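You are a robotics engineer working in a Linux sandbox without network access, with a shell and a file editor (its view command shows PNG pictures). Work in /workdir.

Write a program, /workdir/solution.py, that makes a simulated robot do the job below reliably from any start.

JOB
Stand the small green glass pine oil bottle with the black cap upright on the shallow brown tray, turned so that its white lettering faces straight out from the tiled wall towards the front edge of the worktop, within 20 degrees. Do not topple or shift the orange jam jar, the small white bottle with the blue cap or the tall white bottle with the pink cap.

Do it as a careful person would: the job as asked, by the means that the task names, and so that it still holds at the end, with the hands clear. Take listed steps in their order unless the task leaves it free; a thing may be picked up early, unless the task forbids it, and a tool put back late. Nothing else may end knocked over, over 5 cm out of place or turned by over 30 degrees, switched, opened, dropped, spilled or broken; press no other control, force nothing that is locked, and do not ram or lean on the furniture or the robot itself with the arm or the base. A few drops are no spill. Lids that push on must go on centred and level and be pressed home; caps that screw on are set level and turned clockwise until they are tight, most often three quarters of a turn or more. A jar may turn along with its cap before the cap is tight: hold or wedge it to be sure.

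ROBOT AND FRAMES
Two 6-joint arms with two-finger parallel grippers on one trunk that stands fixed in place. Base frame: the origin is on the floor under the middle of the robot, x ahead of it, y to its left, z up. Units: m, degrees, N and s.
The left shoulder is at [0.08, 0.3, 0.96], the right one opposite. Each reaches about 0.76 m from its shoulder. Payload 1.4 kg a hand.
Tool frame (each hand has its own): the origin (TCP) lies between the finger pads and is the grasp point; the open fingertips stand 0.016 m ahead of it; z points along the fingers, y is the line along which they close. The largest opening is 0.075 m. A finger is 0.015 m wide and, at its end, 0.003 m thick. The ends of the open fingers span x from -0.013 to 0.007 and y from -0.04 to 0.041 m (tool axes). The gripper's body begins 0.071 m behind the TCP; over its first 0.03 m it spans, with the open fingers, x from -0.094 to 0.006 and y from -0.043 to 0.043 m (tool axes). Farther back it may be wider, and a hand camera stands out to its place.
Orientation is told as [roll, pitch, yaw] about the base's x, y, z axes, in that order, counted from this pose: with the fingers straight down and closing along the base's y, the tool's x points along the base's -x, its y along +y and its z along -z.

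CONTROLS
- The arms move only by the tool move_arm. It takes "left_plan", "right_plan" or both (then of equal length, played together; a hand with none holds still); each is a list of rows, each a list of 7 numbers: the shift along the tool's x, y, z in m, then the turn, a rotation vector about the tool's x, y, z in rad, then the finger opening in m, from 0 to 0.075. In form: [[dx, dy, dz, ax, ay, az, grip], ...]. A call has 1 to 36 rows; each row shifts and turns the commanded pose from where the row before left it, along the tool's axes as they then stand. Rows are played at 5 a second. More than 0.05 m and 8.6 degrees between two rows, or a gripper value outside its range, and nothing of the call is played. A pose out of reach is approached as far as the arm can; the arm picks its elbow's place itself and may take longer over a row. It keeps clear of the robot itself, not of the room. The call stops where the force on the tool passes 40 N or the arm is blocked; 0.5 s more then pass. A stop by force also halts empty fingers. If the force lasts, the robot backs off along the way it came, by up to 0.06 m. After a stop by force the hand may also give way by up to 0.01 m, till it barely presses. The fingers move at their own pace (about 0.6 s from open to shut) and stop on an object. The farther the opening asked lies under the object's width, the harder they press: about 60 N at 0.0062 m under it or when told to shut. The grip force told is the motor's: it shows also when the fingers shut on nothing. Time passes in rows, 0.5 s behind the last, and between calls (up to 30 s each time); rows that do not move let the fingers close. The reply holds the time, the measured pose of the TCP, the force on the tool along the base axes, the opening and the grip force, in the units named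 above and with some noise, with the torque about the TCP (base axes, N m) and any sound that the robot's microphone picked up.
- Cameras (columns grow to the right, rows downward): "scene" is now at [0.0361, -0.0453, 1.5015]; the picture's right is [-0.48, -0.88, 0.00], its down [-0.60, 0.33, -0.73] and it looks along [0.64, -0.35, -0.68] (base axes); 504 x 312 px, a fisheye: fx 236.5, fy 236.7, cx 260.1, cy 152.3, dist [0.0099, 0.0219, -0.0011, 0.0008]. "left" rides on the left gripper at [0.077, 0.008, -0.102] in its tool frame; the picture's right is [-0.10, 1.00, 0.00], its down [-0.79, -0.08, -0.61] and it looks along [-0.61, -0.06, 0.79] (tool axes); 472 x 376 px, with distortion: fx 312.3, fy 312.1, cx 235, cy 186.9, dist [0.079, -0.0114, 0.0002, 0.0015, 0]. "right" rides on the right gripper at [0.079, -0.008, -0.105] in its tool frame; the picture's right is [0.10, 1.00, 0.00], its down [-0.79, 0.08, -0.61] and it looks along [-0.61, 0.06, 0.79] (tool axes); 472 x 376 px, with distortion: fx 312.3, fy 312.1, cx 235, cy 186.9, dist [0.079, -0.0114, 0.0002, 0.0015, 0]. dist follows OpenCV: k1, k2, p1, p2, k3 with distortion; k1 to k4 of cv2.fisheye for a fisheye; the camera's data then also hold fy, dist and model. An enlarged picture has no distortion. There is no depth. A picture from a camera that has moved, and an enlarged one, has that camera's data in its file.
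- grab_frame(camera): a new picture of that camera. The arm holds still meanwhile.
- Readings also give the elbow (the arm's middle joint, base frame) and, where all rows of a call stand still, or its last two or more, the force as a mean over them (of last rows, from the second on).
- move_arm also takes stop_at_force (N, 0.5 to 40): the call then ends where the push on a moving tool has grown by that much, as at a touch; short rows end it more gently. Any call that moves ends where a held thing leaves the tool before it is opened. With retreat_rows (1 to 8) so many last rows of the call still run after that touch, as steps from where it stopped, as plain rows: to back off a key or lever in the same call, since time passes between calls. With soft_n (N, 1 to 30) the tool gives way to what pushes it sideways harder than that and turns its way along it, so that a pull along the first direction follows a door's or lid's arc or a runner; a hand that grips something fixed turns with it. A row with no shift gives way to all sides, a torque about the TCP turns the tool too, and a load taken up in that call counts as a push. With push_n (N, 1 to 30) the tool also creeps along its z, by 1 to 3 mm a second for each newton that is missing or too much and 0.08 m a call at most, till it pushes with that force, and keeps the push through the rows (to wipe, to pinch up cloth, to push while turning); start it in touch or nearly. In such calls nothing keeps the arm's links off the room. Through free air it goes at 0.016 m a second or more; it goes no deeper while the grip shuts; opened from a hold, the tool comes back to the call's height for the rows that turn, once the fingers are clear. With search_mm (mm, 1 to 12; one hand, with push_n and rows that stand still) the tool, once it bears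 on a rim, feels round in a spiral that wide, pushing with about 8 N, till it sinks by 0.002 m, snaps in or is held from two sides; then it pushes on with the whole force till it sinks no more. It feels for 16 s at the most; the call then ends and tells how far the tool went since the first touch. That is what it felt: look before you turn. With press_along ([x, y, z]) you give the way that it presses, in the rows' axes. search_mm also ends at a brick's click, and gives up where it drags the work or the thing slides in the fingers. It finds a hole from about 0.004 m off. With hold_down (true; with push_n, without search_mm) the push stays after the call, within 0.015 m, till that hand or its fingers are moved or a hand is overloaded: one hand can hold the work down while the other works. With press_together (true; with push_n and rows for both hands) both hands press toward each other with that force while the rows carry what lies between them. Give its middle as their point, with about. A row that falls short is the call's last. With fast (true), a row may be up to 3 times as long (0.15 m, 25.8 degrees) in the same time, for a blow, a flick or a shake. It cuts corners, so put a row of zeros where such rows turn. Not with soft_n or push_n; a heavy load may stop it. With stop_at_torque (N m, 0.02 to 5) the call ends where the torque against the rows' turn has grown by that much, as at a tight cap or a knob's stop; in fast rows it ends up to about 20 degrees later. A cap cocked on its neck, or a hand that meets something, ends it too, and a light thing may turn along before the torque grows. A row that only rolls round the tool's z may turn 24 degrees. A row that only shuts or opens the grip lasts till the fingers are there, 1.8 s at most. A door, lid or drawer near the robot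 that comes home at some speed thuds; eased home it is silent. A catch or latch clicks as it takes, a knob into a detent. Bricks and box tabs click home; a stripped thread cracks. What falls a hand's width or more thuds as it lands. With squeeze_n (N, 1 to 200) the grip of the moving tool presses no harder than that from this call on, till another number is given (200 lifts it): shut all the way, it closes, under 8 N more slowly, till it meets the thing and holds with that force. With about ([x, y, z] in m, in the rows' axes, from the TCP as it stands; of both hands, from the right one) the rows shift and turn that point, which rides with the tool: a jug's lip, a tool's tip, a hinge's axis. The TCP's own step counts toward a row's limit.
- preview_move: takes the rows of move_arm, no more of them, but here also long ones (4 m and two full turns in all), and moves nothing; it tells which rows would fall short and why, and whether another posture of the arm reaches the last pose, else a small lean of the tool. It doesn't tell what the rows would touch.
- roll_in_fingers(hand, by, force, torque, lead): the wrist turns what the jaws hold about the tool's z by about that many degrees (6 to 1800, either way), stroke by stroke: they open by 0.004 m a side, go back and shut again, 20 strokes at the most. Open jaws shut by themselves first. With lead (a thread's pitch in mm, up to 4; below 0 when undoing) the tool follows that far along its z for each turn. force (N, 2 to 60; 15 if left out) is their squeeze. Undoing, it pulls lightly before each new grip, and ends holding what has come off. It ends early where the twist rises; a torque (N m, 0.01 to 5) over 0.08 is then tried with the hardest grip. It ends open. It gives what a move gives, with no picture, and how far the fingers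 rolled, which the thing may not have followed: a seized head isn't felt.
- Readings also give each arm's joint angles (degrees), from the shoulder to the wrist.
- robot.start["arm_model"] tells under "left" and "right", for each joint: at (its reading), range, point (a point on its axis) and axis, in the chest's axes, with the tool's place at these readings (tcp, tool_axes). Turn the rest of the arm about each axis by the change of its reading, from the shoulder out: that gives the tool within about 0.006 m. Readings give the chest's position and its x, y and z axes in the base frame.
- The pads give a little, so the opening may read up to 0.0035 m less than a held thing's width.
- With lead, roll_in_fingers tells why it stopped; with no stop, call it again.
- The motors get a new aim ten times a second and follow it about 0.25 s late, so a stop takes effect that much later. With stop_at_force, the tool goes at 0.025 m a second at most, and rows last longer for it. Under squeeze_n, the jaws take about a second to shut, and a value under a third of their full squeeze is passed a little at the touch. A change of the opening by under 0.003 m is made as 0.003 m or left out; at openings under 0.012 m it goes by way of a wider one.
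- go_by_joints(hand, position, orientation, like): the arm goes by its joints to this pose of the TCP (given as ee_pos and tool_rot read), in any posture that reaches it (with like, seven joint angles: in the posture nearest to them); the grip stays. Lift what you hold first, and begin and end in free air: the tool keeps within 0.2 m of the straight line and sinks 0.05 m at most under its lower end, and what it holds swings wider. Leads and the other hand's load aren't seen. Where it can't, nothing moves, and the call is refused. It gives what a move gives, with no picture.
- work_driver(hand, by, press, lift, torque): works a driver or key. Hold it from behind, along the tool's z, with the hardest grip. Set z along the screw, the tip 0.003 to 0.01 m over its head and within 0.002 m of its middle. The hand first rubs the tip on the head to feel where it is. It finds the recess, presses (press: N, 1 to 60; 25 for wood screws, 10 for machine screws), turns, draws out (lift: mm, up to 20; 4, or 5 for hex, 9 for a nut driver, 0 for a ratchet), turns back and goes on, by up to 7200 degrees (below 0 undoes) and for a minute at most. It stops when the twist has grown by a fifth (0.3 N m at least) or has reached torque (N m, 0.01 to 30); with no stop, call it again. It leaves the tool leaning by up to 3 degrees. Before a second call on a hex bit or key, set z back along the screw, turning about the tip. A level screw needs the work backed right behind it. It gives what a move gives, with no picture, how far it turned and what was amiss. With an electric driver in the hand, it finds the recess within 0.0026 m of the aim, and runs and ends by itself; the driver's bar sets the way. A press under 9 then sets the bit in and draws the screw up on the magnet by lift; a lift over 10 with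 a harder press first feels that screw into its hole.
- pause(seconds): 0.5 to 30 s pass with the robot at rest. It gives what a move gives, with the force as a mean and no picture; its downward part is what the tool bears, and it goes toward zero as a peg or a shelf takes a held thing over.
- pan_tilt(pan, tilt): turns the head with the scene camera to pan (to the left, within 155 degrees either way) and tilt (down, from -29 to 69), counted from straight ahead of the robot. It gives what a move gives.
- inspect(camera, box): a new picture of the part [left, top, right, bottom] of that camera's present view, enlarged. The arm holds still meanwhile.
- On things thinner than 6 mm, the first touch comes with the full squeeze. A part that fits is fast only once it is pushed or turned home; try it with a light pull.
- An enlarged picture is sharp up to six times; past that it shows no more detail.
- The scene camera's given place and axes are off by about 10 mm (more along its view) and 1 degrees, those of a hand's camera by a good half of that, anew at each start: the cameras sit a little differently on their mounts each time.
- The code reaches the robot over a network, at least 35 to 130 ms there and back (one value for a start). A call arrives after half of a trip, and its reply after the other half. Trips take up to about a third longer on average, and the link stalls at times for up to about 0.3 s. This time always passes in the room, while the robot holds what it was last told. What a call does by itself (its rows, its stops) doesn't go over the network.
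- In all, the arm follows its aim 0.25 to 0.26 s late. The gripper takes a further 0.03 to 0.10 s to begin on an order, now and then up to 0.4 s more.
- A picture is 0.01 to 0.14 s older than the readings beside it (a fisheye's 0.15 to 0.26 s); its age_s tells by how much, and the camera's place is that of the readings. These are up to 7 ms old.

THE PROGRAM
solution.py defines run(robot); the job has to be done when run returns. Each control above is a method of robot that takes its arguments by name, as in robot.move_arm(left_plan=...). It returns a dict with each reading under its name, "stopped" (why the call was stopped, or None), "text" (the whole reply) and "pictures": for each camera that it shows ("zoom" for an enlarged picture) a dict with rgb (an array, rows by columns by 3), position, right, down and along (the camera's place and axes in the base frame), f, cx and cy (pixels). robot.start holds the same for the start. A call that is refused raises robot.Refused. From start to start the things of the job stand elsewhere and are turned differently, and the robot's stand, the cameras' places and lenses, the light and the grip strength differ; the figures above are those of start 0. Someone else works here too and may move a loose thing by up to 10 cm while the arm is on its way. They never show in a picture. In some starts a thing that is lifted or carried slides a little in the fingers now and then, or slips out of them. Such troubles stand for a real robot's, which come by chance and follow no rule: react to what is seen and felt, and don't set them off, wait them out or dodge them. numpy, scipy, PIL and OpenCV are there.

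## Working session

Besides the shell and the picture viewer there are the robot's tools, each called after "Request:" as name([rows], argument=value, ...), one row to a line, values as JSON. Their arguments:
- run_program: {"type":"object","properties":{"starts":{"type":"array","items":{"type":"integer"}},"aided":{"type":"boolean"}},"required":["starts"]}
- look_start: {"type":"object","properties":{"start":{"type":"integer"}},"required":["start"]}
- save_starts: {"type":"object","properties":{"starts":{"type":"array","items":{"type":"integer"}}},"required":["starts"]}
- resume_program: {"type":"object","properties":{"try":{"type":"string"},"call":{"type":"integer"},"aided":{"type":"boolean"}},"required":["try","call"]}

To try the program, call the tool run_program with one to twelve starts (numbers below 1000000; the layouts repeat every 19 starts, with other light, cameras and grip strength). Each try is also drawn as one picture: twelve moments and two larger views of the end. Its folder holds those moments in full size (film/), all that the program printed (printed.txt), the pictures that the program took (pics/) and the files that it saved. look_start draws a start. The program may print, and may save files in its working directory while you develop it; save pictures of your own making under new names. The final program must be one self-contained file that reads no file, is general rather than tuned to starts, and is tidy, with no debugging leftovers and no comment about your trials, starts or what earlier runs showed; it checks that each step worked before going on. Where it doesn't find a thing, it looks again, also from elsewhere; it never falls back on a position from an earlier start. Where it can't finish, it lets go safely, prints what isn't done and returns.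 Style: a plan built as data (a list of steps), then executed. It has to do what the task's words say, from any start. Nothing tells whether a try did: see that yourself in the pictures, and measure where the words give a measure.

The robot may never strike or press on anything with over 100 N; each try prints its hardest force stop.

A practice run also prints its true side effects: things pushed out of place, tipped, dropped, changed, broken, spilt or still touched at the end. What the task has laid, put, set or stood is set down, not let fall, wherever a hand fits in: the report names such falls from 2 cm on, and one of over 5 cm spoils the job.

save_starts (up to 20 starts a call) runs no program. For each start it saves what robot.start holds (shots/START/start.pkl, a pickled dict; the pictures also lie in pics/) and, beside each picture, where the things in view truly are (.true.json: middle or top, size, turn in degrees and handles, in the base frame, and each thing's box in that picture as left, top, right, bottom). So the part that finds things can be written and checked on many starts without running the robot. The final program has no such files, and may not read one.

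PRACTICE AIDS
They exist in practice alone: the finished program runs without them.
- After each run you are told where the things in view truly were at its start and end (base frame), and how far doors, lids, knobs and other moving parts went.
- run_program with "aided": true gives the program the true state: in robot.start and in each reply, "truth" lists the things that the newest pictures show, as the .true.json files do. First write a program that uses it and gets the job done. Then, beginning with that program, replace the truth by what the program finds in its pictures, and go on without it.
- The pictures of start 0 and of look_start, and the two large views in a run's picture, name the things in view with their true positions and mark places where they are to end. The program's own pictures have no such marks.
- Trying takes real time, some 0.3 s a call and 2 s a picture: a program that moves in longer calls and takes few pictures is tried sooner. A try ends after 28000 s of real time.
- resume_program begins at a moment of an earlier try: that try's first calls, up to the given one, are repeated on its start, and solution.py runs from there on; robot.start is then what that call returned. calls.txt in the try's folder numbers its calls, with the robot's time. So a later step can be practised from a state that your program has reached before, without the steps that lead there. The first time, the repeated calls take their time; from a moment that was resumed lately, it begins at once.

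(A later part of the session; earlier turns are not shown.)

```bash
cd /workdir && cat dev_footer.py x_topple.py x_hide.py ed.py brief.py; ls; ls runs | tail -30
```

```text
# ================= dev logging (not part of the final program)
import pickle as _pk, time as _tm, traceback as _tb
_log = open("log.txt", "w"); _rec = []; _S = dict(truth={}, clock=0, step="", n=0)
def _p(*a): print(*a, file=_log, flush=True)
def _mm(v): return (np.asarray(v) * 1000).round().astype(int).tolist()
def _dg(v): return np.degrees(v).round(1).tolist()
class _Robot:
    def __init__(s, r): s.r = r; s.start = r.start; s.Refused = r.Refused
    def __getattr__(s, n):
        def f(**k):
            rep = getattr(s.r, n)(**k); _S["n"] += 1
            _S["clock"] = rep.get("clock", _S["clock"])
            for t in rep.get("truth", []): _S["truth"][t["name"]] = t
            if n == "inspect": _S["pic"] = rep["pictures"]["zoom"]
            if rep.get("stopped") or "out of reach" in rep["text"]: _p("   !!", rep.get("stopped"), [l for l in rep["text"].split("\n") if "out of reach" in l])
            if n == "move_arm":
                _S["last"] = rep
                _S["snd"] = [l for l in rep["text"].split("\n") if "sound" in l.lower() or "heard" in l.lower()]
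                if _S["snd"]: _p("   sound", _S["snd"])
            return rep
        return f
def _bt():
    t = _S["truth"].get("pine oil bottle")
    return "" if not t else f"B {_mm(t['centre'])} yaw {t['yaw']} tilt {t['tilt']}"
_move = Arm.move
def _m(s, goal, *a, **k):
    try: _move(s, goal, *a, **k)
    finally:
        d = difference(s.tool, goal)
        _p(f"   #{_S['n']} t{_S['clock']} mv", _mm(place_of(s.tool)), "err", _mm(d[:3]), _dg(d[3:]), "sag", _dg(s.sag), "w", s.width, _bt(), "q", np.degrees(s.joints).round().astype(int).tolist(), "aim", _mm(place_of(s.aim)), "read", _mm(place_of(s.read)), "F", _S["last"][s.hand + "_force"], *([] if abs(np.delete(_S["last"][s.hand + "_joint angles"], 2) - np.degrees(s.joints)).max() < 1 else ["JOINTS DIFFER", _S["last"][s.hand + "_joint angles"]]))
Arm.move = _m
_learn = Arm.learn
def _l(s, known, fit):
    d = difference(known, fit.pose); r = _learn(s, known, fit)
    _p("   learn", _mm(d[:3]), _dg(d[3:]), "left", None if r is None else (_mm(difference(known, r)[:3]), _dg(difference(known, r)[3:])), "dq", _dg(s.errors[:6]), _mm(s.errors[6:9]), "q", round(fit.quality, 2))
    return r
Arm.learn = _l
_enl = Camera.enlarge
def _e(s, m, h):
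    v = _enl(s, m, h); pic = dict(_S["pic"]); pic["rgb"] = cv2.imencode(".png", pic["rgb"])[1]
    v.rec = dict(step=_S["step"], cam=s.name, pic=pic, pose=frame(v.eye, v.axes), truth=dict(_S["truth"]), n=_S["n"], fits=[], tool=_S["job"].arm.tool if _S["job"].arm else None); _rec.append(v.rec)
    return v
Camera.enlarge = _e
_fb = fit_bottle
def fit_bottle(view, starts, *a, **k):
    starts = list(starts); t = _tm.time(); f = _fb(view, starts, *a, **k)
    view.rec["fits"].append((starts, a, f and tuple(f)))
    _p(f"   pic{len(_rec) - 1} fit", f and (_mm(place_of(f.pose)), "axis", f.pose[:3, 2].round(2).tolist(), "dir", _dg(bearing(f.pose[:3, 0])), round(float(f.quality), 2), round(float(f.lettering), 2)), round(_tm.time() - t, 1), _bt())
    return f
def _wrap(fn, name):
    def g(job, *a):
        _S["step"] = name; _S["job"] = job; t = _tm.time(); _p("==", name, a, f"#{_S['n']}")
        try:
            return fn(job, *a)
        except Trouble as e: _p("   TROUBLE", e); raise
        finally:
            if name == "survey" and not job.missing():
                sc = job.scene; _p("   tray", _mm(place_of(sc.tray)), _dg(bearing(sc.tray[:3, 0])), "facing", _dg(sc.facing), {k[:4]: _mm(v) for k, v in sc.neighbours.items()}, "bottle", _mm(place_of(sc.bottle.pose)), sc.faults())
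            if "camera" in name: _p("   mount", _mm(place_of(job.arm.mount) - place_of(job.arm.told_mount)))
    return g
_cho = Job.choose
def _c2(job):
    t = _tm.time(); _cho(job); c = job.choice
    _p("   choice", round(float(c.cost), 1), c.arm.hand, "tilt", _dg(np.arccos(-c.grasp[2, 2])), "head", _dg(bearing((job.bottle @ c.grasp)[:3, 2])), _dg(bearing((c.goal @ c.grasp)[:3, 2])), "goal", _mm(place_of(c.goal)), c.goal[:3, 2].round(1).tolist(), _dg(bearing(c.goal[:3, 0])), "elbow", _dg(c.arm.readings_for(job.bottle @ c.grasp, MID_POSTURE)[2]), round(_tm.time() - t, 1))
Job.choose = _c2
PLAN = [s._replace(action=_c2) if s.action is _cho else s for s in PLAN]
_fo = Job.fit_tray
def _f2(job, cam, g):
    r = _fo(job, cam, g); _p(f"   pic{len(_rec) - 1} tray fit", r is not None and _mm(place_of(r))); return r
Job.fit_tray = _f2
_fn = find_neighbour
def find_neighbour(v, n, a):
    r = _fn(v, n, a)
    if _S["step"] != "survey": _p("   neighbour", n.marks[0][0], r is not None and _mm(r))
    return r
_ch = Job.check_hold
def _c(job):
    try: _ch(job)
    finally:
        if job.held is not None:
            d = inv(job.held); _p("   held tcp", _mm(place_of(d) - place_of(job.choice.grasp) * [1, 1, 0]), "turn", _dg(unspin(turn_of(d) @ turn_of(job.choice.grasp).T)), "foot", _mm(job.foot_height()), "w", job.arm.width)
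Job.check_hold = _c
PLAN = [s._replace(action=_wrap(s.action, s.name)) for s in PLAN]
Job.survey = _wrap(Job.survey, "survey"); Job.recover = _wrap(Job.recover, "recover")
_run = run
def run(robot):
    t = _tm.time()
    try: _run(_Robot(robot))
    except Exception: _p(_tb.format_exc()); raise
    finally: _p("END", _S["clock"], _S["n"], round(_tm.time() - t), _bt()); _pk.dump(_rec, open("rec.pkl", "wb"))
# dev: first stand the bottle somewhere on the way and push it over; then the job proper
_run2 = _run
def _topple(robot):
    rng = np.random.default_rng(int(abs(robot.start["pictures"]["scene"]["position"][0]) * 1e4) + _SEED)
    job = Job(robot); job.survey()
    for _, action, arguments in PLAN[:10]: action(job, *arguments)
    arm = job.arm; angle = _DIRS[int(abs(robot.start['pictures']['scene']['position'][0]) * 1e4)] * DEGREE
    d = np.array([np.cos(angle), np.sin(angle), 0]); now = arm.tool @ job.held; away = d[0] > 0.3
    level = job.scene.level; t0 = place_of(job.scene.tray) - [0.52, -0.04, level]
    heading = np.clip(wrap(angle - np.pi), -0.6, 0.2)
    foot = frame(t0 + [0.60, 0.11, level], yawed(heading - bearing(arm.tool[:3, 2])) @ turn_of(now)); _p("PUSH", _dg(angle))
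    job.bring(raised(foot, 0.07), 0.01)
    arm.move(frame(place_of(foot) + 0.07 * UP, spin(np.cross(UP, d) * 34 * DEGREE) @ turn_of(foot)) @ inv(job.held)); job.held = None
    arm.set_grip(WIDE_OPEN); arm.move(drawn_back(arm.tool, 0.0, 0.07)); job.park(); _p("TOPPLED")
def _run(robot):
    try: _topple(robot)
    except Trouble as e: print("prelude failed", e); return
    _run2(robot)
_SEED = 0
_DIRS = {361: 180, 554: 120, 557: 205, 471: 5, 178: 165, 382: 190, 420: -10, 499: 135, 371: 215, 212: 175, 414: 100}
ROUNDS = 5
# dev: the head is blind to the bottle (mode 0), or to the tray too (mode 1), till the bottle has been carried
_fbo, _fto, _carry = Job.find_bottle, Job.find_tray, Job.lift
_H = dict(on=True)
def _mode(job): return int(abs(job.robot.start["pictures"]["scene"]["position"][0]) * 1e4) % 3
Job.find_bottle = lambda job, cam, v: None if cam is job.head and _H["on"] else _fbo(job, cam, v)
Job.find_tray = lambda job, cam, v: None if cam is job.head and _H["on"] and _mode(job) == 1 else _fto(job, cam, v)
_lg = Job.let_go
def _lg2(job): _H["on"] = False; _lg(job)
PLAN = [s._replace(action=_wrap(_lg2, s.name)) if s.name == "let go" else s for s in PLAN]
ROUNDS = 2
def sub(path, a, b):
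    s=open(path).read(); assert s.count(a)==1, (path, a, s.count(a)); open(path,'w').write(s.replace(a,b))
def between(path, a, b, new):
    s=open(path).read(); assert s.count(a)==1, (path, a, s.count(a)); i=s.index(a); j=s.index(b,i+1) if b else len(s); open(path,'w').write(s[:i]+new+s[j:])
A,B,C,D,E,F=['src/'+n+'.py' for n in 'a_geometry b_things c_vision d_robot e_planner f_job'.split()]
import sys,re
# brief.py RUN_startS [from-marker] : one short line per event
L=open(f'runs/{sys.argv[1]}/log.txt').read()
if len(sys.argv)>2: L=L[L.index(sys.argv[2]):]
out=[];last=None
for l in L.split('\n'):
    b=re.search(r'B (\[.*?\]) yaw (\S+) tilt (\d+)',l); b=f"{b[1].replace(' ','')}y{float(b[2]):.0f}t{b[3]}" if b else None
    if l.startswith('=='): out.append('\n'+l[3:].split('(')[0].strip()[:9]+':')
    elif 'choice' in l: c=l.split(); ch=f"c{c[1]}{c[2][0]} t{c[4]} h{c[6]}>{c[7]}"; out.append(ch)
    elif 'held tcp' in l: out.append('z'+re.search(r'tcp (\[.*?\])',l)[1].replace(' ',''))
    elif ' fit ' in l and 'tray' not in l:
        m=re.search(r'pic(\d+) fit (None|.*?([\d.]+), ([\d.]+)\) )',l); out.append(f"p{m[1]}:"+('None' if m[2]=='None' else f"{m[3]}/{m[4]}"))
    elif 'learn' in l: out.append('L'+re.search(r'learn (\[.*?\] \[.*?\])',l)[1].replace(' ',''))
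    elif 'TROUBLE' in l or '!!' in l or 'sound' in l or 'PUSH' in l or 'TOPP' in l or 'SLIP' in l: out.append(l.strip()[:90])
    if b and b!=last and ' mv ' not in l or (b and b!=last and '-v' in sys.argv): out.append(b); last=b
print(' '.join(out))
base.py
brief.py
dev_footer.py
dist.py
ed.py
kin.py
lib.py
mk.sh
my
pics
rep.py
runs
sh2.py
shots
show.py
solution.py
src
start0
t1.py
t10.py
t11.py
t12.py
t13.py
t14.py
t15.py
t16.py
t17.py
t18.py
t19.py
t2.py
t20.py
t21.py
t22.py
t23.py
t3.py
t4.py
t5.py
t6.py
t7.py
t8.py
t9.py
tab.py
v2.py
vis.py
x_exp.py
x_hide.py
x_stop.py
x_topple.py
018_start101
018_start102
018_start103
018_start104
018_start105
018_start106
018_start107
018_start108
018_start109
019_start0
019_start3
019_start5
019_start6
020_start0
020_start1
020_start10
020_start2
020_start4
020_start5
021_start0
021_start1
021_start2
021_start4
021_start5
022_start0
022_start1
022_start2
023_start0
023_start2
023_start6
```

```bash
cd /workdir && python brief.py 023_start0 TOPPLED; echo; sed -n '/TOPPLED/,$p' runs/023_start0/log.txt | cut -c1-260 | head -90; ls runs/023_start0 runs/023_start0/film
```

```text
TOPPLED 
survey: p14:0.28/0.62 [532,163,932]y89t90 p14:0.61/0.87 
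choose a : c2.1l t45.0 h-0.4>50.0 
check the: 
sight the: L[8,-4,-4][0.9,3.3,-1.7] 
choose th: c2.1l t45.0 h-0.4>50.0 
hover bef: p17:0.59/0.0 L[-24,3,13][0.0,2.2,0.3] 
close in: c2.1l t45.0 h-0.4>50.0 p18:0.51/0.0 L[-13,-4,6][0.0,2.9,-0.8] 
line up: c2.1l t45.0 h-0.4>50.0 p19:0.69/0.0 L[-8,0,14][-0.1,-9.7,1.3] 
bring the: c2.1l t45.0 h-0.4>50.0 p20:0.65/0.0 L[-2,-1,-4][0.0,4.7,-1.9] p21:0.67/0.0 L[-2,0,-4][0.0,3.6,-1.1] p22:0.65/0.0 L[0,-1,-1][0.0,1.4,-0.7] 
grip: p23:0.62/0.0 [532,163,932]y90t90 z[-2,1,40] 
lift: p24:0.61/0.0 [511,165,955]y90t90 z[-2,1,40] 
see that : 
carry the: p27:0.63/0.0 [507,171,951]y86t88 z[-2,1,41] p28:0.59/0.0 [503,177,952]y83t86 z[-1,1,41] p29:0.61/0.0 [501,183,952]y80t83 z[-1,1,42] p30:0.61/0.0 [498,189,955]y77t80 z[-2,1,41] p31:0.6/0.0 [498,192,956]y74t78 z[-2,1,41] p32:0.62/0.0 [498,196,957]y70t74 z[-2,1,41] p33:0.64/0.0 [497,199,957]y66t71 z[-2,1,43] p34:0.62/0.0 [494,204,961]y62t67 z[-3,1,43] p35:0.62/0.0 [494,204,961]y58t64 z[-3,1,43] p36:0.63/0.0 [495,207,961]y54t60 z[-2,1,43] p37:0.62/0.0 [497,208,963]y50t56 z[-2,1,44] p38:0.62/0.0 [497,207,965]y45t52 z[-2,1,43] p39:0.64/0.0 [498,207,965]y40t48 z[-3,1,44] p40:0.64/0.0 [500,206,968]y35t44 z[-3,1,43] p41:0.64/0.0 [501,204,969]y31t40 z[-3,1,43] p42:0.65/0.0 [504,203,972]y25t35 z[-3,1,44] p43:0.64/0.0 [506,200,971]y20t31 z[-2,1,43] p44:0.64/0.0 [510,195,973]y16t27 z[-3,1,44] p45:0.61/0.0 [511,192,974]y11t22 z[-2,1,44] p46:0.62/0.0 [515,186,977]y6t18 z[-2,1,41] p47:0.62/0.0 [518,183,976]y1t14 z[-2,1,41] p48:0.63/0.0 [522,176,974]y-3t9 z[-2,1,40] p49:0.63/0.0 [526,169,976]y-7t5 z[-2,1,40] p50:0.63/0.0 [532,162,977]y-11t0 z[-2,1,40] 
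see that : 
lower: p53:0.61/0.0 [531,162,963]y-11t0 z[-2,1,41] 
set the b: 
let go: 
withdraw: 
survey: p56:0.68/0.82 [548,166,959]y-16t0 p56:0.49/0.0 
choose a : c0.2l t55.0 h18.6>-54.5 
check the: 
sight the: L[-2,7,0][-1.4,1.4,-2.9] 
choose th: c0.2l t55.0 h18.6>-54.5 
hover bef: p58:0.77/0.79 L[0,-16,15][2.9,-2.3,-0.0] 
close in: c0.2l t55.0 h18.6>-54.5 p59:0.73/0.73 L[-4,-2,1][0.3,1.3,-0.0] 
line up: c0.2l t55.0 h18.6>-54.5 p60:0.67/0.61 L[-3,0,1][-0.2,4.7,-0.0] 
bring the: c0.2l t55.0 h18.6>-54.5 p61:0.62/0.69 L[-2,1,1][0.2,-0.9,0.0] p62:0.56/0.66 L[-1,1,1][0.0,2.7,-0.0] p63:0.6/0.68 L[-2,1,1][-0.4,2.0,-0.0] 
grip: p64:0.53/0.72 z[0,-2,32] 
lift: p65:0.55/0.78 [525,158,979]y-16t0 z[0,-2,32] 
see that : 
carry the: p68:0.55/0.8 [524,149,974]y-20t1 z[1,-2,32] p69:0.56/0.82 [520,135,972]y-25t1 z[0,-2,32] p70:0.55/0.82 [522,123,975]y-30t1 z[0,-2,32] p71:0.55/0.82 [519,110,971]y-34t1 z[0,-2,32] p72:0.54/0.82 [519,98,976]y-39t1 z[1,-2,32] p73:0.52/0.8 [519,86,977]y-43t1 z[0,-1,32] p74:0.52/0.83 [519,74,978]y-48t1 z[0,-2,32] p75:0.52/0.83 [518,63,978]y-52t1 z[1,-2,32] p76:0.51/0.82 [515,48,978]y-57t1 z[0,-1,32] p77:0.57/0.83 [517,36,980]y-61t0 z[0,-2,32] p78:0.55/0.82 [514,24,979]y-66t1 z[1,-1,32] p79:0.56/0.8 [516,12,980]y-70t1 z[0,-1,32] p80:0.57/0.76 [514,-1,982]y-75t1 z[1,-1,32] p81:0.6/0.67 [513,-15,982]y-80t0 z[1,-1,32] p82:0.56/0.64 [514,-26,982]y-84t1 z[1,-1,32] p83:0.36/0.63 [514,-38,984]y-89t1 z[-1,1,47] 
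see that : 
lower: TROUBLE the left hand stays 0.013 m from where it is sent 
recover: 
survey: p88:0.53/0.86 [524,-45,963]y-89t0 p88:0.43/0.0

TOPPLED
== survey () #35
   pic13 tray fit [523, -51, 930]
   pic14 fit ([553, 147, 909], 'axis', [0.01, -0.02, 1.0], 'dir', 131.3, 0.28, 0.62) 0.2 B [532, 163, 932] yaw 89.0 tilt 90
   pic14 fit ([576, 150, 950], 'axis', [-1.0, 0.01, -0.01], 'dir', 90.5, 0.61, 0.87) 0.1 B [532, 163, 932] yaw 89.0 tilt 90
   tray [523, -51, 930] 90.1 facing 180.0 {'jam ': [693, -90], 'blue': [542, -111], 'pink': [555, -331], 'pile': [634, 241]} bottle [577, 150, 949] ['the bottle is not upright', 'the bottle is not on the tray', 'the bottle is not facing out from the wall']
== choose a hand () #39
   choice 2.1 left tilt 45.0 head -0.4 50.0 goal [532, 151, 930] [0.0, 0.0, 1.0] -102.0 elbow 94.1 1.2
== check the hand camera () #39
   #41 t76.3 mv [310, 300, 1089] err [3, 0, -71] [-0.3, -22.4, -0.1] sag [0.0, 1.4, -2.5, 1.7, 0.1, 0.0] w 0.075 B [532, 163, 932] yaw 89.0 tilt 90 q [0, -14, 92, 76, 90, -1] aim [315, 301, 1110] read [310, 300, 1090] F [0.9, -0.6, -1.1]
   #42 t79.5 mv [410, 123, 1152] err [-4, -2, -9] [0.4, -1.5, -0.2] sag [-0.4, 1.2, -2.5, 1.9, -0.5, 0.2] w 0.075 B [532, 163, 932] yaw 89.0 tilt 90 q [38, -7, 90, 42, 123, 20] aim [419, 121, 1164] read [410, 123, 1152] F [-0.6, 1.2, -1.0]
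   mount [15, -1, -12]
== sight the tray () #43
   #44 t83.4 mv [348, 92, 1144] err [-6, 2, -16] [-1.4, -3.0, 0.4] sag [-0.2, 1.3, -2.5, 1.6, -0.3, -0.1] w 0.075 B [532, 163, 932] yaw 89.0 tilt 90 q [35, 5, 64, 76, 88, -4] aim [350, 92, 1160] read [348, 92, 1144] F [0.9, -0.6, -1.5]
   #45 t85.0 mv [351, 91, 1096] err [-3, 1, -4] [-0.5, -2.4, -0.0] sag [-0.3, 1.4, -2.5, 1.9, -0.5, -0.0] w 0.075 B [532, 163, 932] yaw 89.0 tilt 90 q [35, 1, 80, 64, 88, -4] aim [356, 90, 1105] read [351, 91, 1096] F [0.1, 0.1, 2.1]
   learn [8, -4, -4] [0.9, 3.3, -1.7] left ([-3, 2, 2], [0.4, 2.2, -0.9]) dq [-0.3, 1.5, -0.0, 0.1, -0.8, -0.3] [9, -1, 4] q 0.61
== choose the side () #46
   choice 2.1 left tilt 45.0 head -0.4 50.0 goal [532, 151, 930] [0.0, 0.0, 1.0] -102.0 elbow 99.4 1.0
== hover before the bottle (0.15,) #46
   #47 t88.1 mv [364, 86, 1145] err [-3, 0, -15] [-0.2, -1.5, 0.0] sag [-0.2, 1.2, -2.5, 1.7, -0.3, -0.1] w 0.0591 B [532, 163, 932] yaw 89.0 tilt 90 q [36, 5, 63, 76, 89, -4] aim [351, 92, 1160] read [347, 92, 1147] F [-1.3, 3.3, -4.1]
   #48 t91.6 mv [375, 152, 1149] err [-6, 1, -11] [0.1, -1.6, -0.0] sag [-0.4, 1.3, -2.5, 1.6, -0.5, -0.1] w 0.0591 B [532, 163, 932] yaw 89.0 tilt 90 q [35, -8, 81, 65, 115, 26] aim [362, 162, 1166] read [357, 159, 1151] F [0.8, -0.4, 1.7]
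   #49 t93.5 mv [382, 152, 1067] err [1, 0, -7] [-0.3, -2.1, 0.0] sag [-0.3, 1.1, -2.5, 2.2, -0.5, 0.1] w 0.0591 B [532, 163, 932] yaw 89.0 tilt 90 q [34, -14, 106, 45, 114, 25] aim [367, 157, 1082] read [366, 157, 1068] F [0.7, -1.8, 1.7]
   pic17 fit ([601, 147, 936], 'axis', [-1.0, 0.01, -0.04], 'dir', 93.6, 0.59, 0.0) 0.2 B [532, 163, 932] yaw 89.0 tilt 90
   learn [-24, 3, 13] [0.0, 2.2, 0.3] left ([-16, 0, 6], [-0.5, 2.4, -0.6]) dq [0.1, 1.6, -0.4, 0.3, 0.2, 0.2] [4, -6, 10] q 0.59
== close in (0.085,) #50
   choice 2.1 left tilt 45.0 head -0.4 50.0 goal [532, 151, 930] [0.0, 0.0, 1.0] -102.0 elbow 95.3 1.1
   #51 t97.7 mv [468, 149, 1008] err [5, -2, -7] [-0.3, -1.6, 0.1] sag [-0.2, 0.4, -1.9, 2.5, -0.4, 0.0] w 0.0591 B [532, 163, 932] yaw 89.0 tilt 90 q [25, 3, 106, 26, 107, 18] aim [460, 155, 1015] read [460, 154, 1005] F [-2.1, 1.0, -0.3]
   #52 t99.0 mv [462, 151, 1007] err [-1, 0, -8] [-0.0, -1.0, 0.1] sag [-0.2, 0.4, -2.1, 2.5, -0.4, 0.0] w 0.0591 B [532, 163, 932] yaw 89.0 tilt 90 q [25, 2, 106, 27, 107, 18] aim [453, 158, 1020] read [454, 157, 1004] F [1.2, 0.0, -1.7]
   #53 t100.4 mv [462, 151, 1007] err [0, 0, -7] [-0.1, -1.0, 0.0] sag [-0.2, 0.4, -2.2, 2.5, -0.4, 0.0] w 0.0591 B [532, 163, 932] yaw 89.0 tilt 90 q [25, 2, 106, 27, 107, 18] aim [455, 157, 1014] read [455, 156, 1004] F [-1.4, -0.8, -0.9]
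   #54 t101.8 mv [461, 152, 1004] err [-1, 1, -11] [-0.0, -0.7, -0.0] sag [-0.1, 0.4, -2.3, 2.5, -0.2, 0.1] w 0.0591 B [532, 163, 932] yaw 89.0 tilt 90 q [25, 2, 107, 26, 107, 18] aim [455, 157, 1015] read [454, 157, 1001] F [-1.5, 0.7, -1.7]
   pic18 fit ([591, 154, 943], 'axis', [-1.0, -0.01, -0.05], 'dir', 95.9, 0.51, 0.0) 0.2 B [532, 163, 932] yaw 89.0 tilt 90
   learn [-13, -4, 6] [0.0, 2.9, -0.8] left ([-10, -2, 2], [-0.4, 2.4, -1.0]) dq [0.2, 0.8, 0.3, 1.2, 0.7, 0.4] [5, -9, 15] q 0.51
== line up (0.045,) #55
   choice 2.1 left tilt 45.0 head -0.4 50.0 goal [532, 151, 930] [0.0, 0.0, 1.0] -102.0 elbow 98.1 1.0
   #56 t105.0 mv [500, 152, 984] err [4, 0, -2] [-0.2, -1.5, -0.2] sag [-0.0, 0.3, -1.8, 2.5, -0.2, 0.2] w 0.0591 B [532, 163, 932] yaw 89.0 tilt 90 q [22, 10, 105, 19, 105, 15] aim [496, 160, 985] read [495, 161, 977] F [-3.4, 1.6, -1.6]
   pic19 fit ([585, 150, 935], 'axis', [-0.99, 0.03, 0.17], 'dir', 70.9, 0.69, 0.0) 0.2 B [532, 163, 932] yaw 89.0 tilt 90
   learn [-8, 0, 14] [-0.1, -9.7, 1.3] left ([-5, 1, 9], [0.2, -8.0, 1.1]) dq [0.9, -1.2, 2.3, 0.1, 1.1, 1.3] [1, -13, 5] q 0.69
== bring the fingers round the bottle () #57
   choice 2.1 left tilt 45.0 head -0.4 50.0 goal [532, 151, 930] [0.0, 0.0, 1.0] -102.0 elbow 96.7 1.5
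   #58 t109.3 mv [537, 150, 948] err [1, -1, -2] [-0.1, -1.6, 0.2] sag [-0.1, 0.4, -1.8, 2.5, -0.4, 0.1] w 0.0591 B [532, 163, 932] yaw 89.0 tilt 90 q [19, 21, 99, 15, 103, 14] aim [536, 161, 940] read [537, 160, 937] F [-5.0, 1.4, 0.6]
   #59 t110.9 mv [541, 150, 947] err [4, -1, -2] [-0.5, -1.7, -0.2] sag [-0.0, 0.2, -1.5, 2.5, -0.1, 0.1] w 0.0591 B [532, 163, 932] yaw 89.0 tilt 90 q [19, 22, 98, 15, 102, 14] aim [536, 162, 939] read [541, 160, 937] F [-4.0, 1.0, -0.1]
   #60 t112.5 mv [540, 149, 948] err [4, -2, -2] [-0.5, -1.9, 0.0] sag [-0.1, 0.2, -1.3, 2.5, -0.2, 0.0] w 0.0591 B [532, 163, 932] yaw 89.0 tilt 90 q [19, 22, 98, 14, 102, 14] aim [535, 161, 941] read [540, 159, 938] F [-1.9, 0.5, 0.0]
   #61 t114.0 mv [541, 149, 947] err [4, -1, -2] [-0.6, -2.1, 0.1] sag [-0.1, 0.1, -1.3, 2.5, -0.2, 0.0] w 0.0591 B [532, 163, 932] yaw 89.0 tilt 90 q [19, 22, 99, 14, 102, 14] aim [534, 162, 939] read [541, 160, 937] F [-2.8, 0.9, -0.6]
   pic20 fit ([579, 151, 953], 'axis', [-1.0, -0.03, -0.08], 'dir', 100.3, 0.65, 0.0) 0.4 B [532, 163, 932] yaw 89.0 tilt 90
   learn [-2, -1, -4] [0.0, 4.7, -1.9] left ([-3, -1, -3], [-0.4, 3.5, -1.5]) dq [0.6, -0.4, 1.7, 0.8, 1.0, 0.6] [4, -10, 14] q 0.65
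   #63 t115.9 mv [536, 150, 951] err [2, -1, -4] [0.1, -1.4, 0.0] sag [-0.1, 0.1, -1.4, 2.5, -0.4, 0.1] w 0.0591 B [532, 163, 932] yaw 89.0 tilt 90 q [20, 20, 100, 14, 103, 14] aim [531, 161, 952] read [536, 160, 941] F [2.5, -0.5, -0.8]
   #64 t117.5 mv [534, 152, 949] err [0, 1, -6] [0.1, -0.8, 0.2] sag [-0.1, 0.1, -1.6, 2.5, -0.4, 0.1] w 0.0591 B [532, 163, 932] yaw 89.0 tilt 90 q [19, 20, 100, 14, 103, 14] aim [532, 162, 947] read [534, 162, 938] F [-1.9, 0.5, -1.1]
   #65 t118.9 mv [534, 152, 949] err [0, 1, -6] [0.0, -0.7, -0.0] sag [-0.0, 0.1, -1.8, 2.5, -0.3, 0.1] w 0.0591 B [532, 163, 932] yaw 89.0 tilt 90 q [19, 20, 100, 14, 103, 14] aim [532, 160, 950] read [534, 161, 938] F [0.3, -0.2, -1.2]
   #66 t120.2 mv [535, 150, 949] err [1, -1, -6] [-0.1, -1.2, -0.1] sag [-0.1, 0.0, -1.7, 2.5, -0.3, 0.1] w 0.0591 B [532, 163, 932] yaw 89.0 tilt 90 q [20, 20, 100, 14, 103, 14] aim [533, 160, 950] read [535, 160, 939] F [0.8, -0.3, -0.6]
   pic21 fit ([579, 151, 953], 'axis', [-1.0, -0.01, -0.06], 'dir', 97.4, 0.67, 0.0) 0.2 B [532, 163, 932] yaw 89.0 tilt 90
   learn [-2, 0, -4] [0.0, 3.6, -1.1] left ([-2, 0, -3], [-0.2, 3.0, -0.9]) dq [0.5, 0.1, 1.3, 1.1, 1.0, 0.2] [5, -9, 19] q 0.67
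   #68 t122.1 mv [537, 150, 956] err [4, -1, 0] [-0.5, -1.9, 0.1] sag [-0.0, 0.2, -1.4, 2.5, -0.2, 0.1] w 0.0591 B [532, 163, 932] yaw 89.0 tilt 90 q [20, 19, 101, 13, 103, 14] aim [533, 160, 956] read [537, 160, 946] F [2.4, -1.3, -1.8]
   #69 t123.7 mv [534, 151, 952] err [1, 0, -4] [-0.1, -0.8, -0.1] sag [-0.0, 0.2, -1.6, 2.5, -0.2, 0.1] w 0.0591 B [532, 163, 932] yaw 89.0 tilt 90 q [20, 20, 101, 14, 103, 14] aim [531, 160, 944] read [534, 160, 942] F [-3.5, 1.3, -0.6]
   #70 t125.0 mv [536, 149, 953] err [2, -1, -3] [-0.3, -1.4, -0.1] sag [-0.1, 0.1, -1.4, 2.5, -0.2, 0.1] w 0.0591 B [532, 163, 932] yaw 89.0 tilt 90 q [20, 20, 101, 13, 103, 14] aim [532, 160, 948] read [536, 159, 943] F [-1.8, 1.9, -1.1]
   #71 t126.6 mv [533, 152, 949] err [-1, 1, -6] [-0.0, -0.6, 0.0] sag [-0.0, 0.1, -1.7, 2.5, -0.2, 0.1] w 0.0591 B [532, 163, 932] yaw 89.0 tilt 90 q [19, 20, 101, 13, 103, 14] aim [532, 161, 948] read [533, 161, 939] F [-3.1, 0.5, -1.6]
   pic22 fit ([577, 152, 950], 'axis', [-1.0, -0.01, -0.02], 'dir', 92.9, 0.65, 0.0) 0.4 B [532, 163, 932] yaw 89.0 tilt 90
   learn [0, -1, -1] [0.0, 1.4, -0.7] left ([0, -1, -1], [-0.0, 1.3, -0.6]) dq [0.5, 0.2, 1.3, 1.2, 1.0, 0.1] [5, -9, 19] q 0.65
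== grip () #72
   pic23 fit ([575, 151, 949], 'axis', [-1.0, 0.01, -0.0], 'dir', 89.7, 0.62, 0.0) 0.3 B [532, 163, 932] yaw 90.0 tilt 90
   held tcp [-2, 1, 40] turn [-0.3, -0.7, 0.1] foot 0 w 0.0366
== lift () #75
   #76 t133.2 mv [514, 151, 979] err [-3, 0, -8] [0.0, -0.3, -0.1] sag [-0.1, 0.3, -2.1, 2.5, -0.2, 0.1] w 0.0366 B [512, 164, 958] yaw 89.0 tilt 90 q [20, 14, 102, 18, 104, 15] aim [515, 160, 987] read [514, 161, 968] F [3.7, -1.3, -0.7]
   #77 t134.5 mv [514, 154, 976] err [-3, 2, -10] [0.3, -0.0, -0.1] sag [-0.0, 0.2, -2.4, 2.5, -0.1, 0.2] w 0.0366 B [512, 165, 956] yaw 89.0 tilt 90 q [20, 14, 102, 18, 104, 15] aim [518, 162, 980] read [514, 163, 966] F [-3.7, 1.4, -2.4]
   #78 t136.1 mv [514, 152, 977] err [-3, 1, -9] [0.2, 0.1, -0.1] sag [-0.1, 0.2, -2.5, 2.4, -0.1, 0.2] w 0.0366 B [512, 165, 957] yaw 90.0 tilt 90 q [20, 14, 102, 18, 104, 15] aim [518, 160, 983] read [514, 162, 967] F [-3.3, 1.6, -3.6]
   #79 t137.4 mv [513, 153, 976] err [-4, 2, -11] [0.2, 0.2, -0.1] sag [-0.0, 0.2, -2.5, 2.2, -0.1, 0.1] w 0.0366 B [511, 165, 955] yaw 90.0 tilt 90 q [20, 14, 102, 18, 104, 15] aim [519, 160, 985] read [513, 162, 965] F [-1.6, 1.7, -3.9]
   pic24 fit ([553, 153, 973], 'axis', [-1.0, 0.01, 0.0], 'dir', 89.3, 0.61, 0.0) 0.5 B [511, 165, 955] yaw 90.0 tilt 90
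   held tcp [-2, 1, 40] turn [-0.3, -0.7, 0.1] foot 24 w 0.0366
== see that nothing has moved () #80
   pic26 tray fit [523, -51, 930]
   neighbour 44 [695, -91]
   neighbour 218 [542, -111]
   neighbour 337 [553, -330]
   neighbour 98 False
== carry the bottle over the tray and turn it () #83
   #84 t141.4 mv [510, 159, 971] err [-1, 0, -6] [0.1, -0.6, 0.1] sag [-0.1, 0.2, -2.4, 2.5, -0.3, 0.1] w 0.0366 B [507, 171, 951] yaw 86.0 tilt 88 q [20, 14, 102, 19, 103, 9] aim [514, 168, 973] read [510, 168, 960] F [-3.5, 2.9, -2.4]
   pic27 fit ([551, 156, 967], 'axis', [-1.0, 0.08, 0.03], 'dir', 81.9, 0.63, 0.0) 0.4 B [507, 171, 951] yaw 86.0 tilt 88
   held tcp [-2, 1, 41] turn [-0.3, -0.7, 0.1] foot 18 w 0.0366
   #86 t143.8 mv [506, 166, 972] err [-1, 0, -6] [-0.0, -0.5, -0.1] sag [-0.1, 0.3, -2.4, 2.5, -0.2, 0.1] w 0.0366 B [503, 177, 952] yaw 83.0 tilt 86 q [20, 15, 101, 22, 103, 4] aim [509, 175, 973] read [506, 175, 961] F [-3.9, 1.4, -2.2]
   pic28 fit ([546, 160, 966], 'axis', [-0.99, 0.14, 0.07], 'dir', 70.8, 0.59, 0.0) 0.4 B [503, 177, 952] yaw 83.0 tilt 86
   held tcp [-1, 1, 41] turn [-0.3, -0.7, 0.1] foot 17 w 0.0366
   #88 t146.1 mv [504, 171, 972] err [-1, 0, -7] [0.0, -0.3, -0.2] sag [-0.1, 0.3, -2.4, 2.5, -0.1, 0.1] w 0.0366 B [501, 183, 952] yaw 80.0 tilt 83 q [20, 15, 99, 25, 102, -2] aim [507, 180, 973] read [504, 180, 961] F [-3.6, 0.8, -2.7]
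   pic29 fit ([545, 163, 964], 'axis', [-0.97, 0.21, 0.12], 'dir', 55.7, 0.61, 0.0) 0.3 B [501, 183, 952] yaw 80.0 tilt 83
   held tcp [-1, 1, 42] turn [-0.3, -0.7, 0.1] foot 15 w 0.0366
   #90 t148.4 mv [501, 176, 974] err [-2, 0, -7] [-0.2, -0.3, 0.1] sag [-0.1, 0.4, -2.5, 2.4, -0.1, -0.0] w 0.0366 B [498, 189, 955] yaw 77.0 tilt 80 q [20, 16, 97, 28, 102, -6] aim [505, 185, 975] read [501, 185, 962] F [-3.7, 1.1, -1.7]
   pic30 fit ([540, 166, 964], 'axis', [-0.95, 0.26, 0.17], 'dir', 38.5, 0.61, 0.0) 0.4 B [498, 189, 955] yaw 77.0 tilt 80
   held tcp [-2, 1, 41] turn [-0.3, -0.7, 0.1] foot 16 w 0.0366
   #92 t150.8 mv [501, 179, 975] err [-2, 0, -6] [0.1, -0.8, 0.2] sag [-0.2, 0.5, -2.5, 2.5, -0.4, -0.2] w 0.0366 B [498, 192, 956] yaw 74.0 tilt 78 q [20, 17, 95, 31, 103, -11] aim [504, 188, 975] read [500, 188, 963] F [-2.4, 2.9, -3.1]
   pic31 fit ([539, 167, 964], 'axis', [-0.93, 0.31, 0.21], 'dir', 18.3, 0.6, 0.0) 0.3 B [498, 192, 956] yaw 74.0 tilt 78
   held tcp [-2, 1, 41] turn [-0.3, -0.7, 0.1] foot 16 w 0.0366
   #94 t153.2 mv [501, 183, 976] err [-1, 1, -7] [-0.1, -0.4, -0.1] sag [-0.1, 0.5, -2.5, 2.5, -0.2, -0.0] w 0.0366 B [498, 196, 957] yaw 70.0 tilt 74 q [20, 18, 93, 34, 103, -17] aim [503, 192, 974] read [500, 192, 963] F [-3.9, 1.9, -1.9]
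runs/023_start0:
calls.txt
film
film.png
log.txt
pics
printed.txt
rec.pkl
solution.py

runs/023_start0/film:
00_0s.png
01_17s.png
02_47s.png
03_67s.png
04_92s.png
05_111s.png
06_141s.png
07_169s.png
08_214s.png
09_257s.png
10_321s.png
11_368s.png
```

```bash
cd /workdir && sed -n '/TOPPLED/,$p' runs/023_start0/log.txt | grep -n -E "^==|tray|neighbour" | cut -c1-200 | tail -45; sed -n '/TOPPLED/,$p' runs/023_start0/log.txt | sed -n '/== see that the tray/,/== survey/p' | cut -c1-250 | head -40
```

```text
25:== close in (0.085,) #50
33:== line up (0.045,) #55
38:== bring the fingers round the bottle () #57
58:== grip () #72
61:== lift () #75
68:== see that nothing has moved () #80
69:   pic26 tray fit [523, -51, 930]
70:   neighbour 44 [695, -91]
71:   neighbour 218 [542, -111]
72:   neighbour 337 [553, -330]
73:   neighbour 98 False
74:== carry the bottle over the tray and turn it () #83
147:== see that the tray is still there () #131
148:   pic52 tray fit [522, -51, 931]
149:== lower () #134
156:== set the bottle down () #139
160:== let go () #142
161:== withdraw () #143
166:== survey () #148
167:   pic55 tray fit [513, -67, 931]
170:   tray [513, -67, 931] 97.6 facing 180.5 {'jam ': [693, -91], 'blue': [539, -123], 'pink': [555, -332], 'pile': [633, 240]} bottle [548, 153, 931] ['the bottle is not on the tray', 'the bottle is
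171:== choose a hand () #152
173:== check the hand camera () #152
175:== sight the tray () #152
180:== choose the side () #156
182:== hover before the bottle (0.15,) #156
188:== close in (0.085,) #160
193:== line up (0.045,) #162
198:== bring the fingers round the bottle () #164
218:== grip () #179
221:== lift () #182
228:== see that nothing has moved () #187
229:   pic67 tray fit [513, -67, 931]
230:   neighbour 44 [693, -91]
231:   neighbour 218 [540, -124]
232:   neighbour 337 [555, -332]
233:   neighbour 98 [634, 243]
234:== carry the bottle over the tray and turn it () #190
287:== see that the tray is still there () #226
288:   pic85 tray fit [513, -67, 931]
289:== lower () #229
295:== recover () #233
304:== survey () #242
305:   pic87 tray fit [513, -67, 931]
308:   tray [513, -67, 931] 97.5 facing 180.5 {'jam ': [694, -90], 'blue': [540, -124], 'pink': [554, -331], 'pile': [634, 241]} bottle [525, -56, 935] []
== see that the tray is still there () #131
   pic52 tray fit [522, -51, 931]
== lower () #134
   #135 t198.1 mv [530, 148, 977] err [0, 0, -7] [-0.4, -0.8, 0.0] sag [-0.1, 0.2, -2.1, 2.5, -0.1, -0.1] w 0.0366 B [532, 162, 960] yaw -11.0 tilt 0 q [34, 40, 73, 59, 133, -97] aim [528, 160, 968] read [527, 158, 960] F [0.2, -0.4, 0.0]
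   #136 t199.5 mv [528, 150, 976] err [-2, 1, -8] [0.1, -0.1, 0.0] sag [-0.1, 0.2, -2.4, 2.5, -0.1, -0.1] w 0.0366 B [530, 163, 959] yaw -11.0 tilt 1 q [34, 40, 73, 60, 133, -97] aim [527, 159, 972] read [525, 160, 959] F [-4.3, 3.0, -2.4]
   #137 t200.8 mv [531, 149, 980] err [1, 0, -5] [-0.3, -0.7, 0.1] sag [-0.0, 0.2, -2.1, 2.5, -0.2, -0.1] w 0.0366 B [532, 162, 964] yaw -11.0 tilt 0 q [34, 40, 72, 60, 133, -97] aim [528, 158, 974] read [528, 159, 963] F [-3.2, 3.3, -2.6]
   #138 t202.2 mv [530, 148, 979] err [0, 0, -5] [-0.2, -0.5, -0.0] sag [-0.1, 0.2, -2.1, 2.5, -0.2, -0.1] w 0.0366 B [531, 162, 963] yaw -11.0 tilt 0 q [34, 40, 72, 60, 133, -97] aim [527, 158, 973] read [527, 158, 962] F [-3.0, 3.5, -2.1]
   pic53 fit ([532, 150, 938], 'axis', [-0.01, 0.0, 1.0], 'dir', -102.1, 0.61, 0.0) 0.3 B [531, 162, 963] yaw -11.0 tilt 0
   held tcp [-2, 1, 41] turn [-0.3, -0.7, 0.1] foot 8 w 0.0366
== set the bottle down () #139
   #140 t204.1 mv [533, 148, 975] err [4, 0, 0] [0.2, -2.1, 0.1] sag [-0.1, 0.1, -1.6, 2.5, -0.8, -0.1] w 0.0366 B [535, 162, 959] yaw -12.0 tilt 2 q [34, 40, 74, 57, 134, -97] aim [527, 158, 960] read [530, 158, 958] F [0.0, -1.0, 2.3]
   #141 t205.7 mv [537, 149, 975] err [4, 1, 4] [1.0, -2.7, 0.3] sag [-0.1, 0.2, -1.3, 2.5, -1.6, -0.0] w 0.0366 B [539, 163, 959] yaw -12.0 tilt 5 q [34, 40, 75, 54, 137, -97] aim [529, 158, 953] read [534, 159, 958] F [3.5, -3.0, 3.3]
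   #142 t207.2 mv [540, 150, 975] err [3, 1, 4] [0.7, -2.5, 0.4] sag [-0.0, 0.2, -1.2, 2.5, -1.9, -0.1] w 0.0366 B [541, 164, 960] yaw -11.0 tilt 7 q [34, 40, 77, 51, 139, -97] aim [531, 159, 949] read [537, 161, 958] F [1.7, -3.1, 4.8]
== let go () #142
== withdraw () #143
   #144 t211.2 mv [495, 108, 998] err [-3, 1, -10] [-0.4, 0.2, 0.3] sag [-0.1, 0.2, -2.1, 2.5, -0.9, -0.4] w 0.0575 B [548, 166, 959] yaw -16.0 tilt 0 q [42, 40, 71, 66, 139, -84] aim [491, 115, 987] read [491, 117, 980] F [-1.8, 3.9, -0.3]
   #145 t213.7 mv [489, 119, 1144] err [-6, 11, -17] [-1.2, -5.9, -6.0] sag [-0.2, 1.0, -2.5, 1.9, -0.4, -0.2] w 0.0575 B [548, 166, 959] yaw -16.0 tilt 0 q [42, 28, 59, 77, 141, -94] aim [487, 133, 1145] read [484, 130, 1127] F [1.8, -1.2, -0.7]
   #147 t222.3 mv [310, 293, 1092] err [2, 2, -69] [-0.5, -21.4, -0.6] sag [0.0, 1.4, -2.5, 1.7, 0.0, 0.0] w 0.0575 B [548, 166, 959] yaw -16.0 tilt 0 q [0, -12, 92, 78, 90, -1] aim [310, 302, 1096] read [307, 303, 1078] F [2.4, -1.1, 3.3]
   #148 t224.7 mv [310, 292, 1028] err [2, 1, -23] [-0.1, -5.4, -0.0] sag [0.1, 1.1, -2.5, 2.4, -0.0, 0.0] w 0.0575 B [548, 166, 959] yaw -16.0 tilt 0 q [0, 0, 97, 78, 90, 0] aim [308, 300, 1024] read [309, 301, 1011] F [-0.9, 1.1, 0.9]
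== survey () #148
== see that the tray is still there () #226
   pic85 tray fit [513, -67, 931]
== lower () #229
   #230 t341.3 mv [511, -58, 990] err [-3, 2, -6] [0.5, -0.2, 0.0] sag [-0.1, 0.5, -2.5, 1.9, -0.6, 0.5] w 0.0361 B [513, -40, 984] yaw -89.0 tilt 1 q [33, 29, 83, 11, 72, -12] aim [515, -54, 995] read [512, -48, 983] F [-4.8, 4.4, -2.5]
   #231 t342.7 mv [513, -58, 988] err [-1, 2, -8] [0.5, -0.2, 0.2] sag [-0.1, 0.3, -2.5, 1.9, -0.6, 0.5] w 0.0361 B [515, -41, 982] yaw -89.0 tilt 1 q [33, 30, 83, 11, 72, -12] aim [517, -53, 994] read [515, -48, 980] F [-4.1, 3.3, -2.6]
   #232 t344.1 mv [513, -59, 987] err [-1, 1, -9] [0.3, -0.4, -0.1] sag [-0.1, 0.2, -2.5, 2.2, -0.4, 0.4] w 0.0361 B [515, -42, 980] yaw -89.0 tilt 0 q [33, 30, 84, 10, 72, -12] aim [516, -54, 999] read [514, -49, 979] F [0.4, -0.1, -1.6]
   #233 t345.4 mv [512, -57, 984] err [-2, 3, -13] [0.7, 0.2, -0.0] sag [-0.0, 0.1, -2.5, 2.0, -0.3, 0.4] w 0.0361 B [513, -41, 977] yaw -89.0 tilt 1 q [33, 30, 84, 11, 72, -12] aim [516, -53, 999] read [513, -47, 976] F [-0.9, 1.5, -2.5]
   TROUBLE the left hand stays 0.013 m from where it is sent
== recover () #233
   #234 t347.0 mv [512, -57, 975] err [0, 0, -5] [0.1, -0.6, 0.1] sag [-0.1, 0.2, -2.5, 2.3, -0.5, 0.4] w 0.0361 B [513, -40, 969] yaw -89.0 tilt 1 q [33, 30, 86, 8, 72, -12] aim [515, -50, 979] read [513, -47, 968] F [1.7, -1.1, 0.3]
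   #235 t348.5 mv [513, -57, 969] err [1, 0, -2] [-0.1, -0.5, -0.0] sag [-0.0, 0.1, -2.3, 2.5, -0.4, 0.4] w 0.0361 B [514, -39, 963] yaw -89.0 tilt 1 q [33, 30, 87, 6, 72, -12] aim [514, -49, 969] read [514, -46, 962] F [0.1, -0.9, 1.0]
   #236 t350.1 mv [516, -59, 969] err [4, -2, 4] [-0.8, -1.7, -0.2] sag [-0.0, 0.2, -1.5, 2.5, -0.2, 0.4] w 0.0361 B [517, -41, 963] yaw -89.0 tilt 2 q [33, 30, 89, 3, 72, -13] aim [514, -48, 961] read [517, -48, 962] F [1.8, -2.3, 2.6]
   #237 t351.7 mv [521, -60, 969] err [5, -1, 4] [-1.0, -1.8, 0.1] sag [0.0, 0.2, -1.1, 2.5, -0.2, 0.3] w 0.0361 B [520, -44, 963] yaw -89.0 tilt 4 q [33, 30, 90, 0, 72, -13] aim [515, -48, 955] read [521, -50, 962] F [1.1, -0.8, 2.9]
   #239 t356.0 mv [483, -13, 996] err [-1, 0, -9] [0.6, -0.6, 0.2] sag [-0.2, 0.0, -1.7, 2.5, -0.6, 0.4] w 0.058 B [524, -45, 963] yaw -89.0 tilt 0 q [31, 16, 103, 1, 71, -15] aim [479, 0, 998] read [483, -3, 989] F [3.6, -3.4, 0.1]
   #240 t358.8 mv [473, -9, 1155] err [-11, 4, -7] [-0.2, -1.0, -0.2] sag [-0.1, 1.2, -2.5, 1.8, -0.2, 0.1] w 0.058 B [524, -45, 963] yaw -89.0 tilt 0 q [31, 15, 68, 35, 71, -15] aim [483, -4, 1156] read [476, -1, 1148] F [-3.7, 2.2, -3.1]
   #241 t364.2 mv [308, 295, 1093] err [5, 2, -68] [-0.6, -22.5, -0.5] sag [0.1, 1.5, -2.5, 1.9, 0.1, 0.0] w 0.058 B [524, -45, 963] yaw -89.0 tilt 0 q [0, -11, 91, 78, 90, -1] aim [314, 304, 1099] read [313, 303, 1084] F [0.8, -1.3, 0.8]
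   #242 t366.5 mv [305, 293, 1024] err [2, -1, -24] [-0.1, -5.0, 0.0] sag [-0.0, 1.1, -2.5, 2.3, 0.0, -0.1] w 0.058 B [524, -45, 963] yaw -89.0 tilt 0 q [0, 0, 97, 78, 90, 0] aim [307, 300, 1024] read [308, 300, 1011] F [-0.5, 0.8, 1.3]
== survey () #242
```

View /workdir/runs/023_start0/film.png

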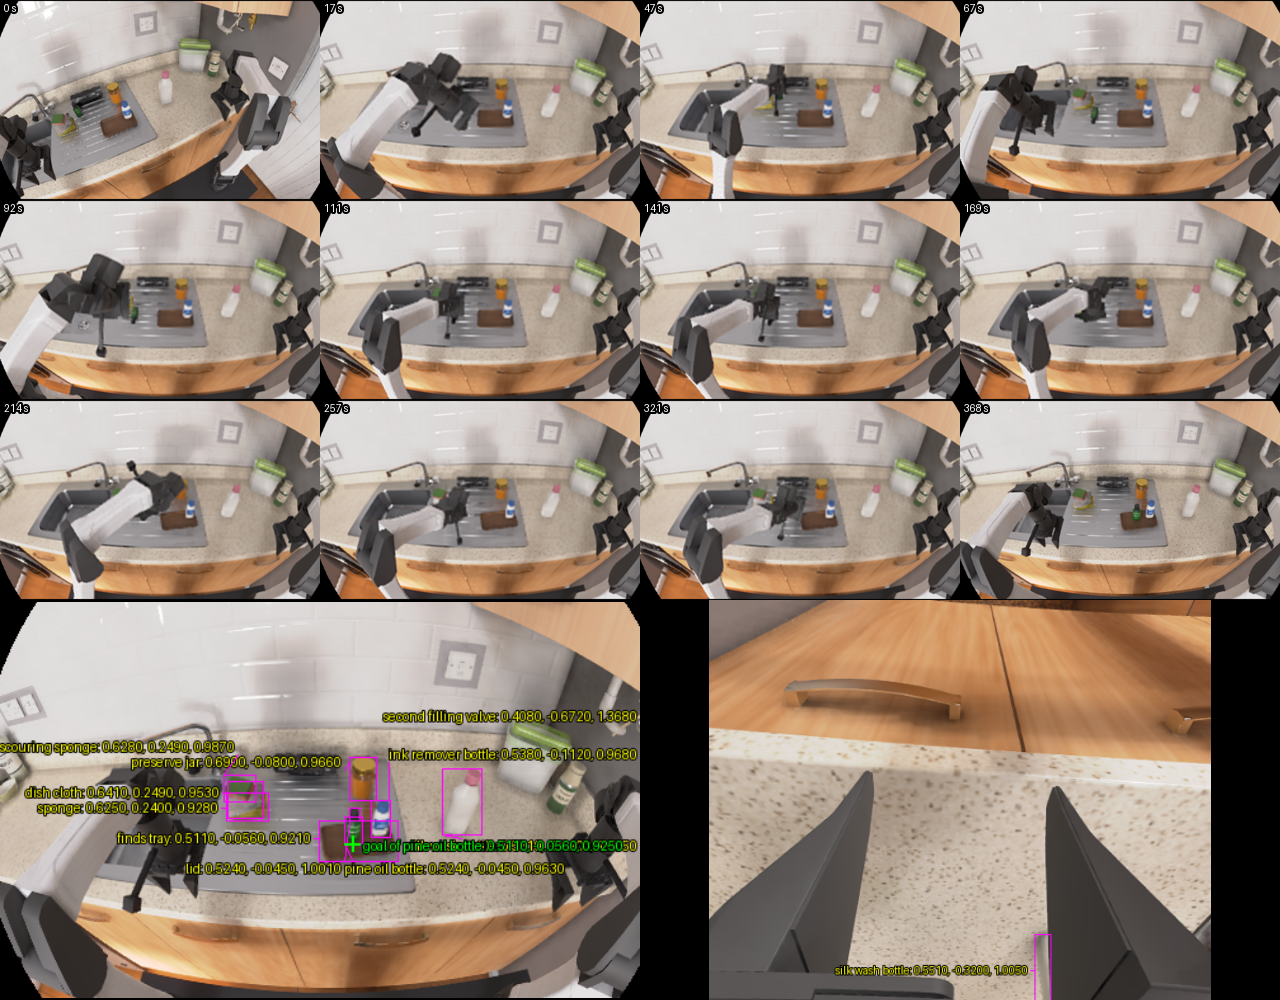

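```bash
cd /workdir && cat runs/023_start0/printed.txt; sed -n '134,149p' runs/023_start0/calls.txt | cut -c1-160; ls runs/023_start0/pics | wc -l; ls runs/023_start0/pics | sed -n '1,12p'; python -c "
from PIL import Image
a=Image.open('runs/023_start0/film/07_169s.png');b=Image.open('runs/023_start0/film/08_214s.png');print(a.size)
w,h=a.size
c=Image.new('RGB',(1400,700))
for i,x in enumerate((a,b)): c.paste(x.crop((int(w*.2),int(h*.2),int(w*.7),int(h*.2)+int(w*.5))).resize((700,700),Image.LANCZOS),(700*i,0))
c.save('my/z.png')"
```

```text
Could not lower: the left hand stays 0.013 m from where it is sent.
Done: the bottle stands on the tray with its lettering facing out from the wall.
134 196.6 s inspect
135 198.1 s move_arm
136 199.5 s move_arm
137 200.8 s move_arm
138 202.2 s move_arm
139 202.2 s inspect
140 204.1 s move_arm
141 205.7 s move_arm
142 207.2 s move_arm
143 208.6 s move_arm
144 211.2 s move_arm
145 213.7 s move_arm
146 221.5 s move_arm
147 222.3 s move_arm
148 224.7 s move_arm
149 225.7 s pan_tilt
184
000_left.json
000_left.png
000_right.json
000_right.png
000_scene.json
000_scene.png
002_zoom.json
002_zoom.png
003_zoom.json
003_zoom.png
004_zoom.json
004_zoom.png
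(640, 400)
```

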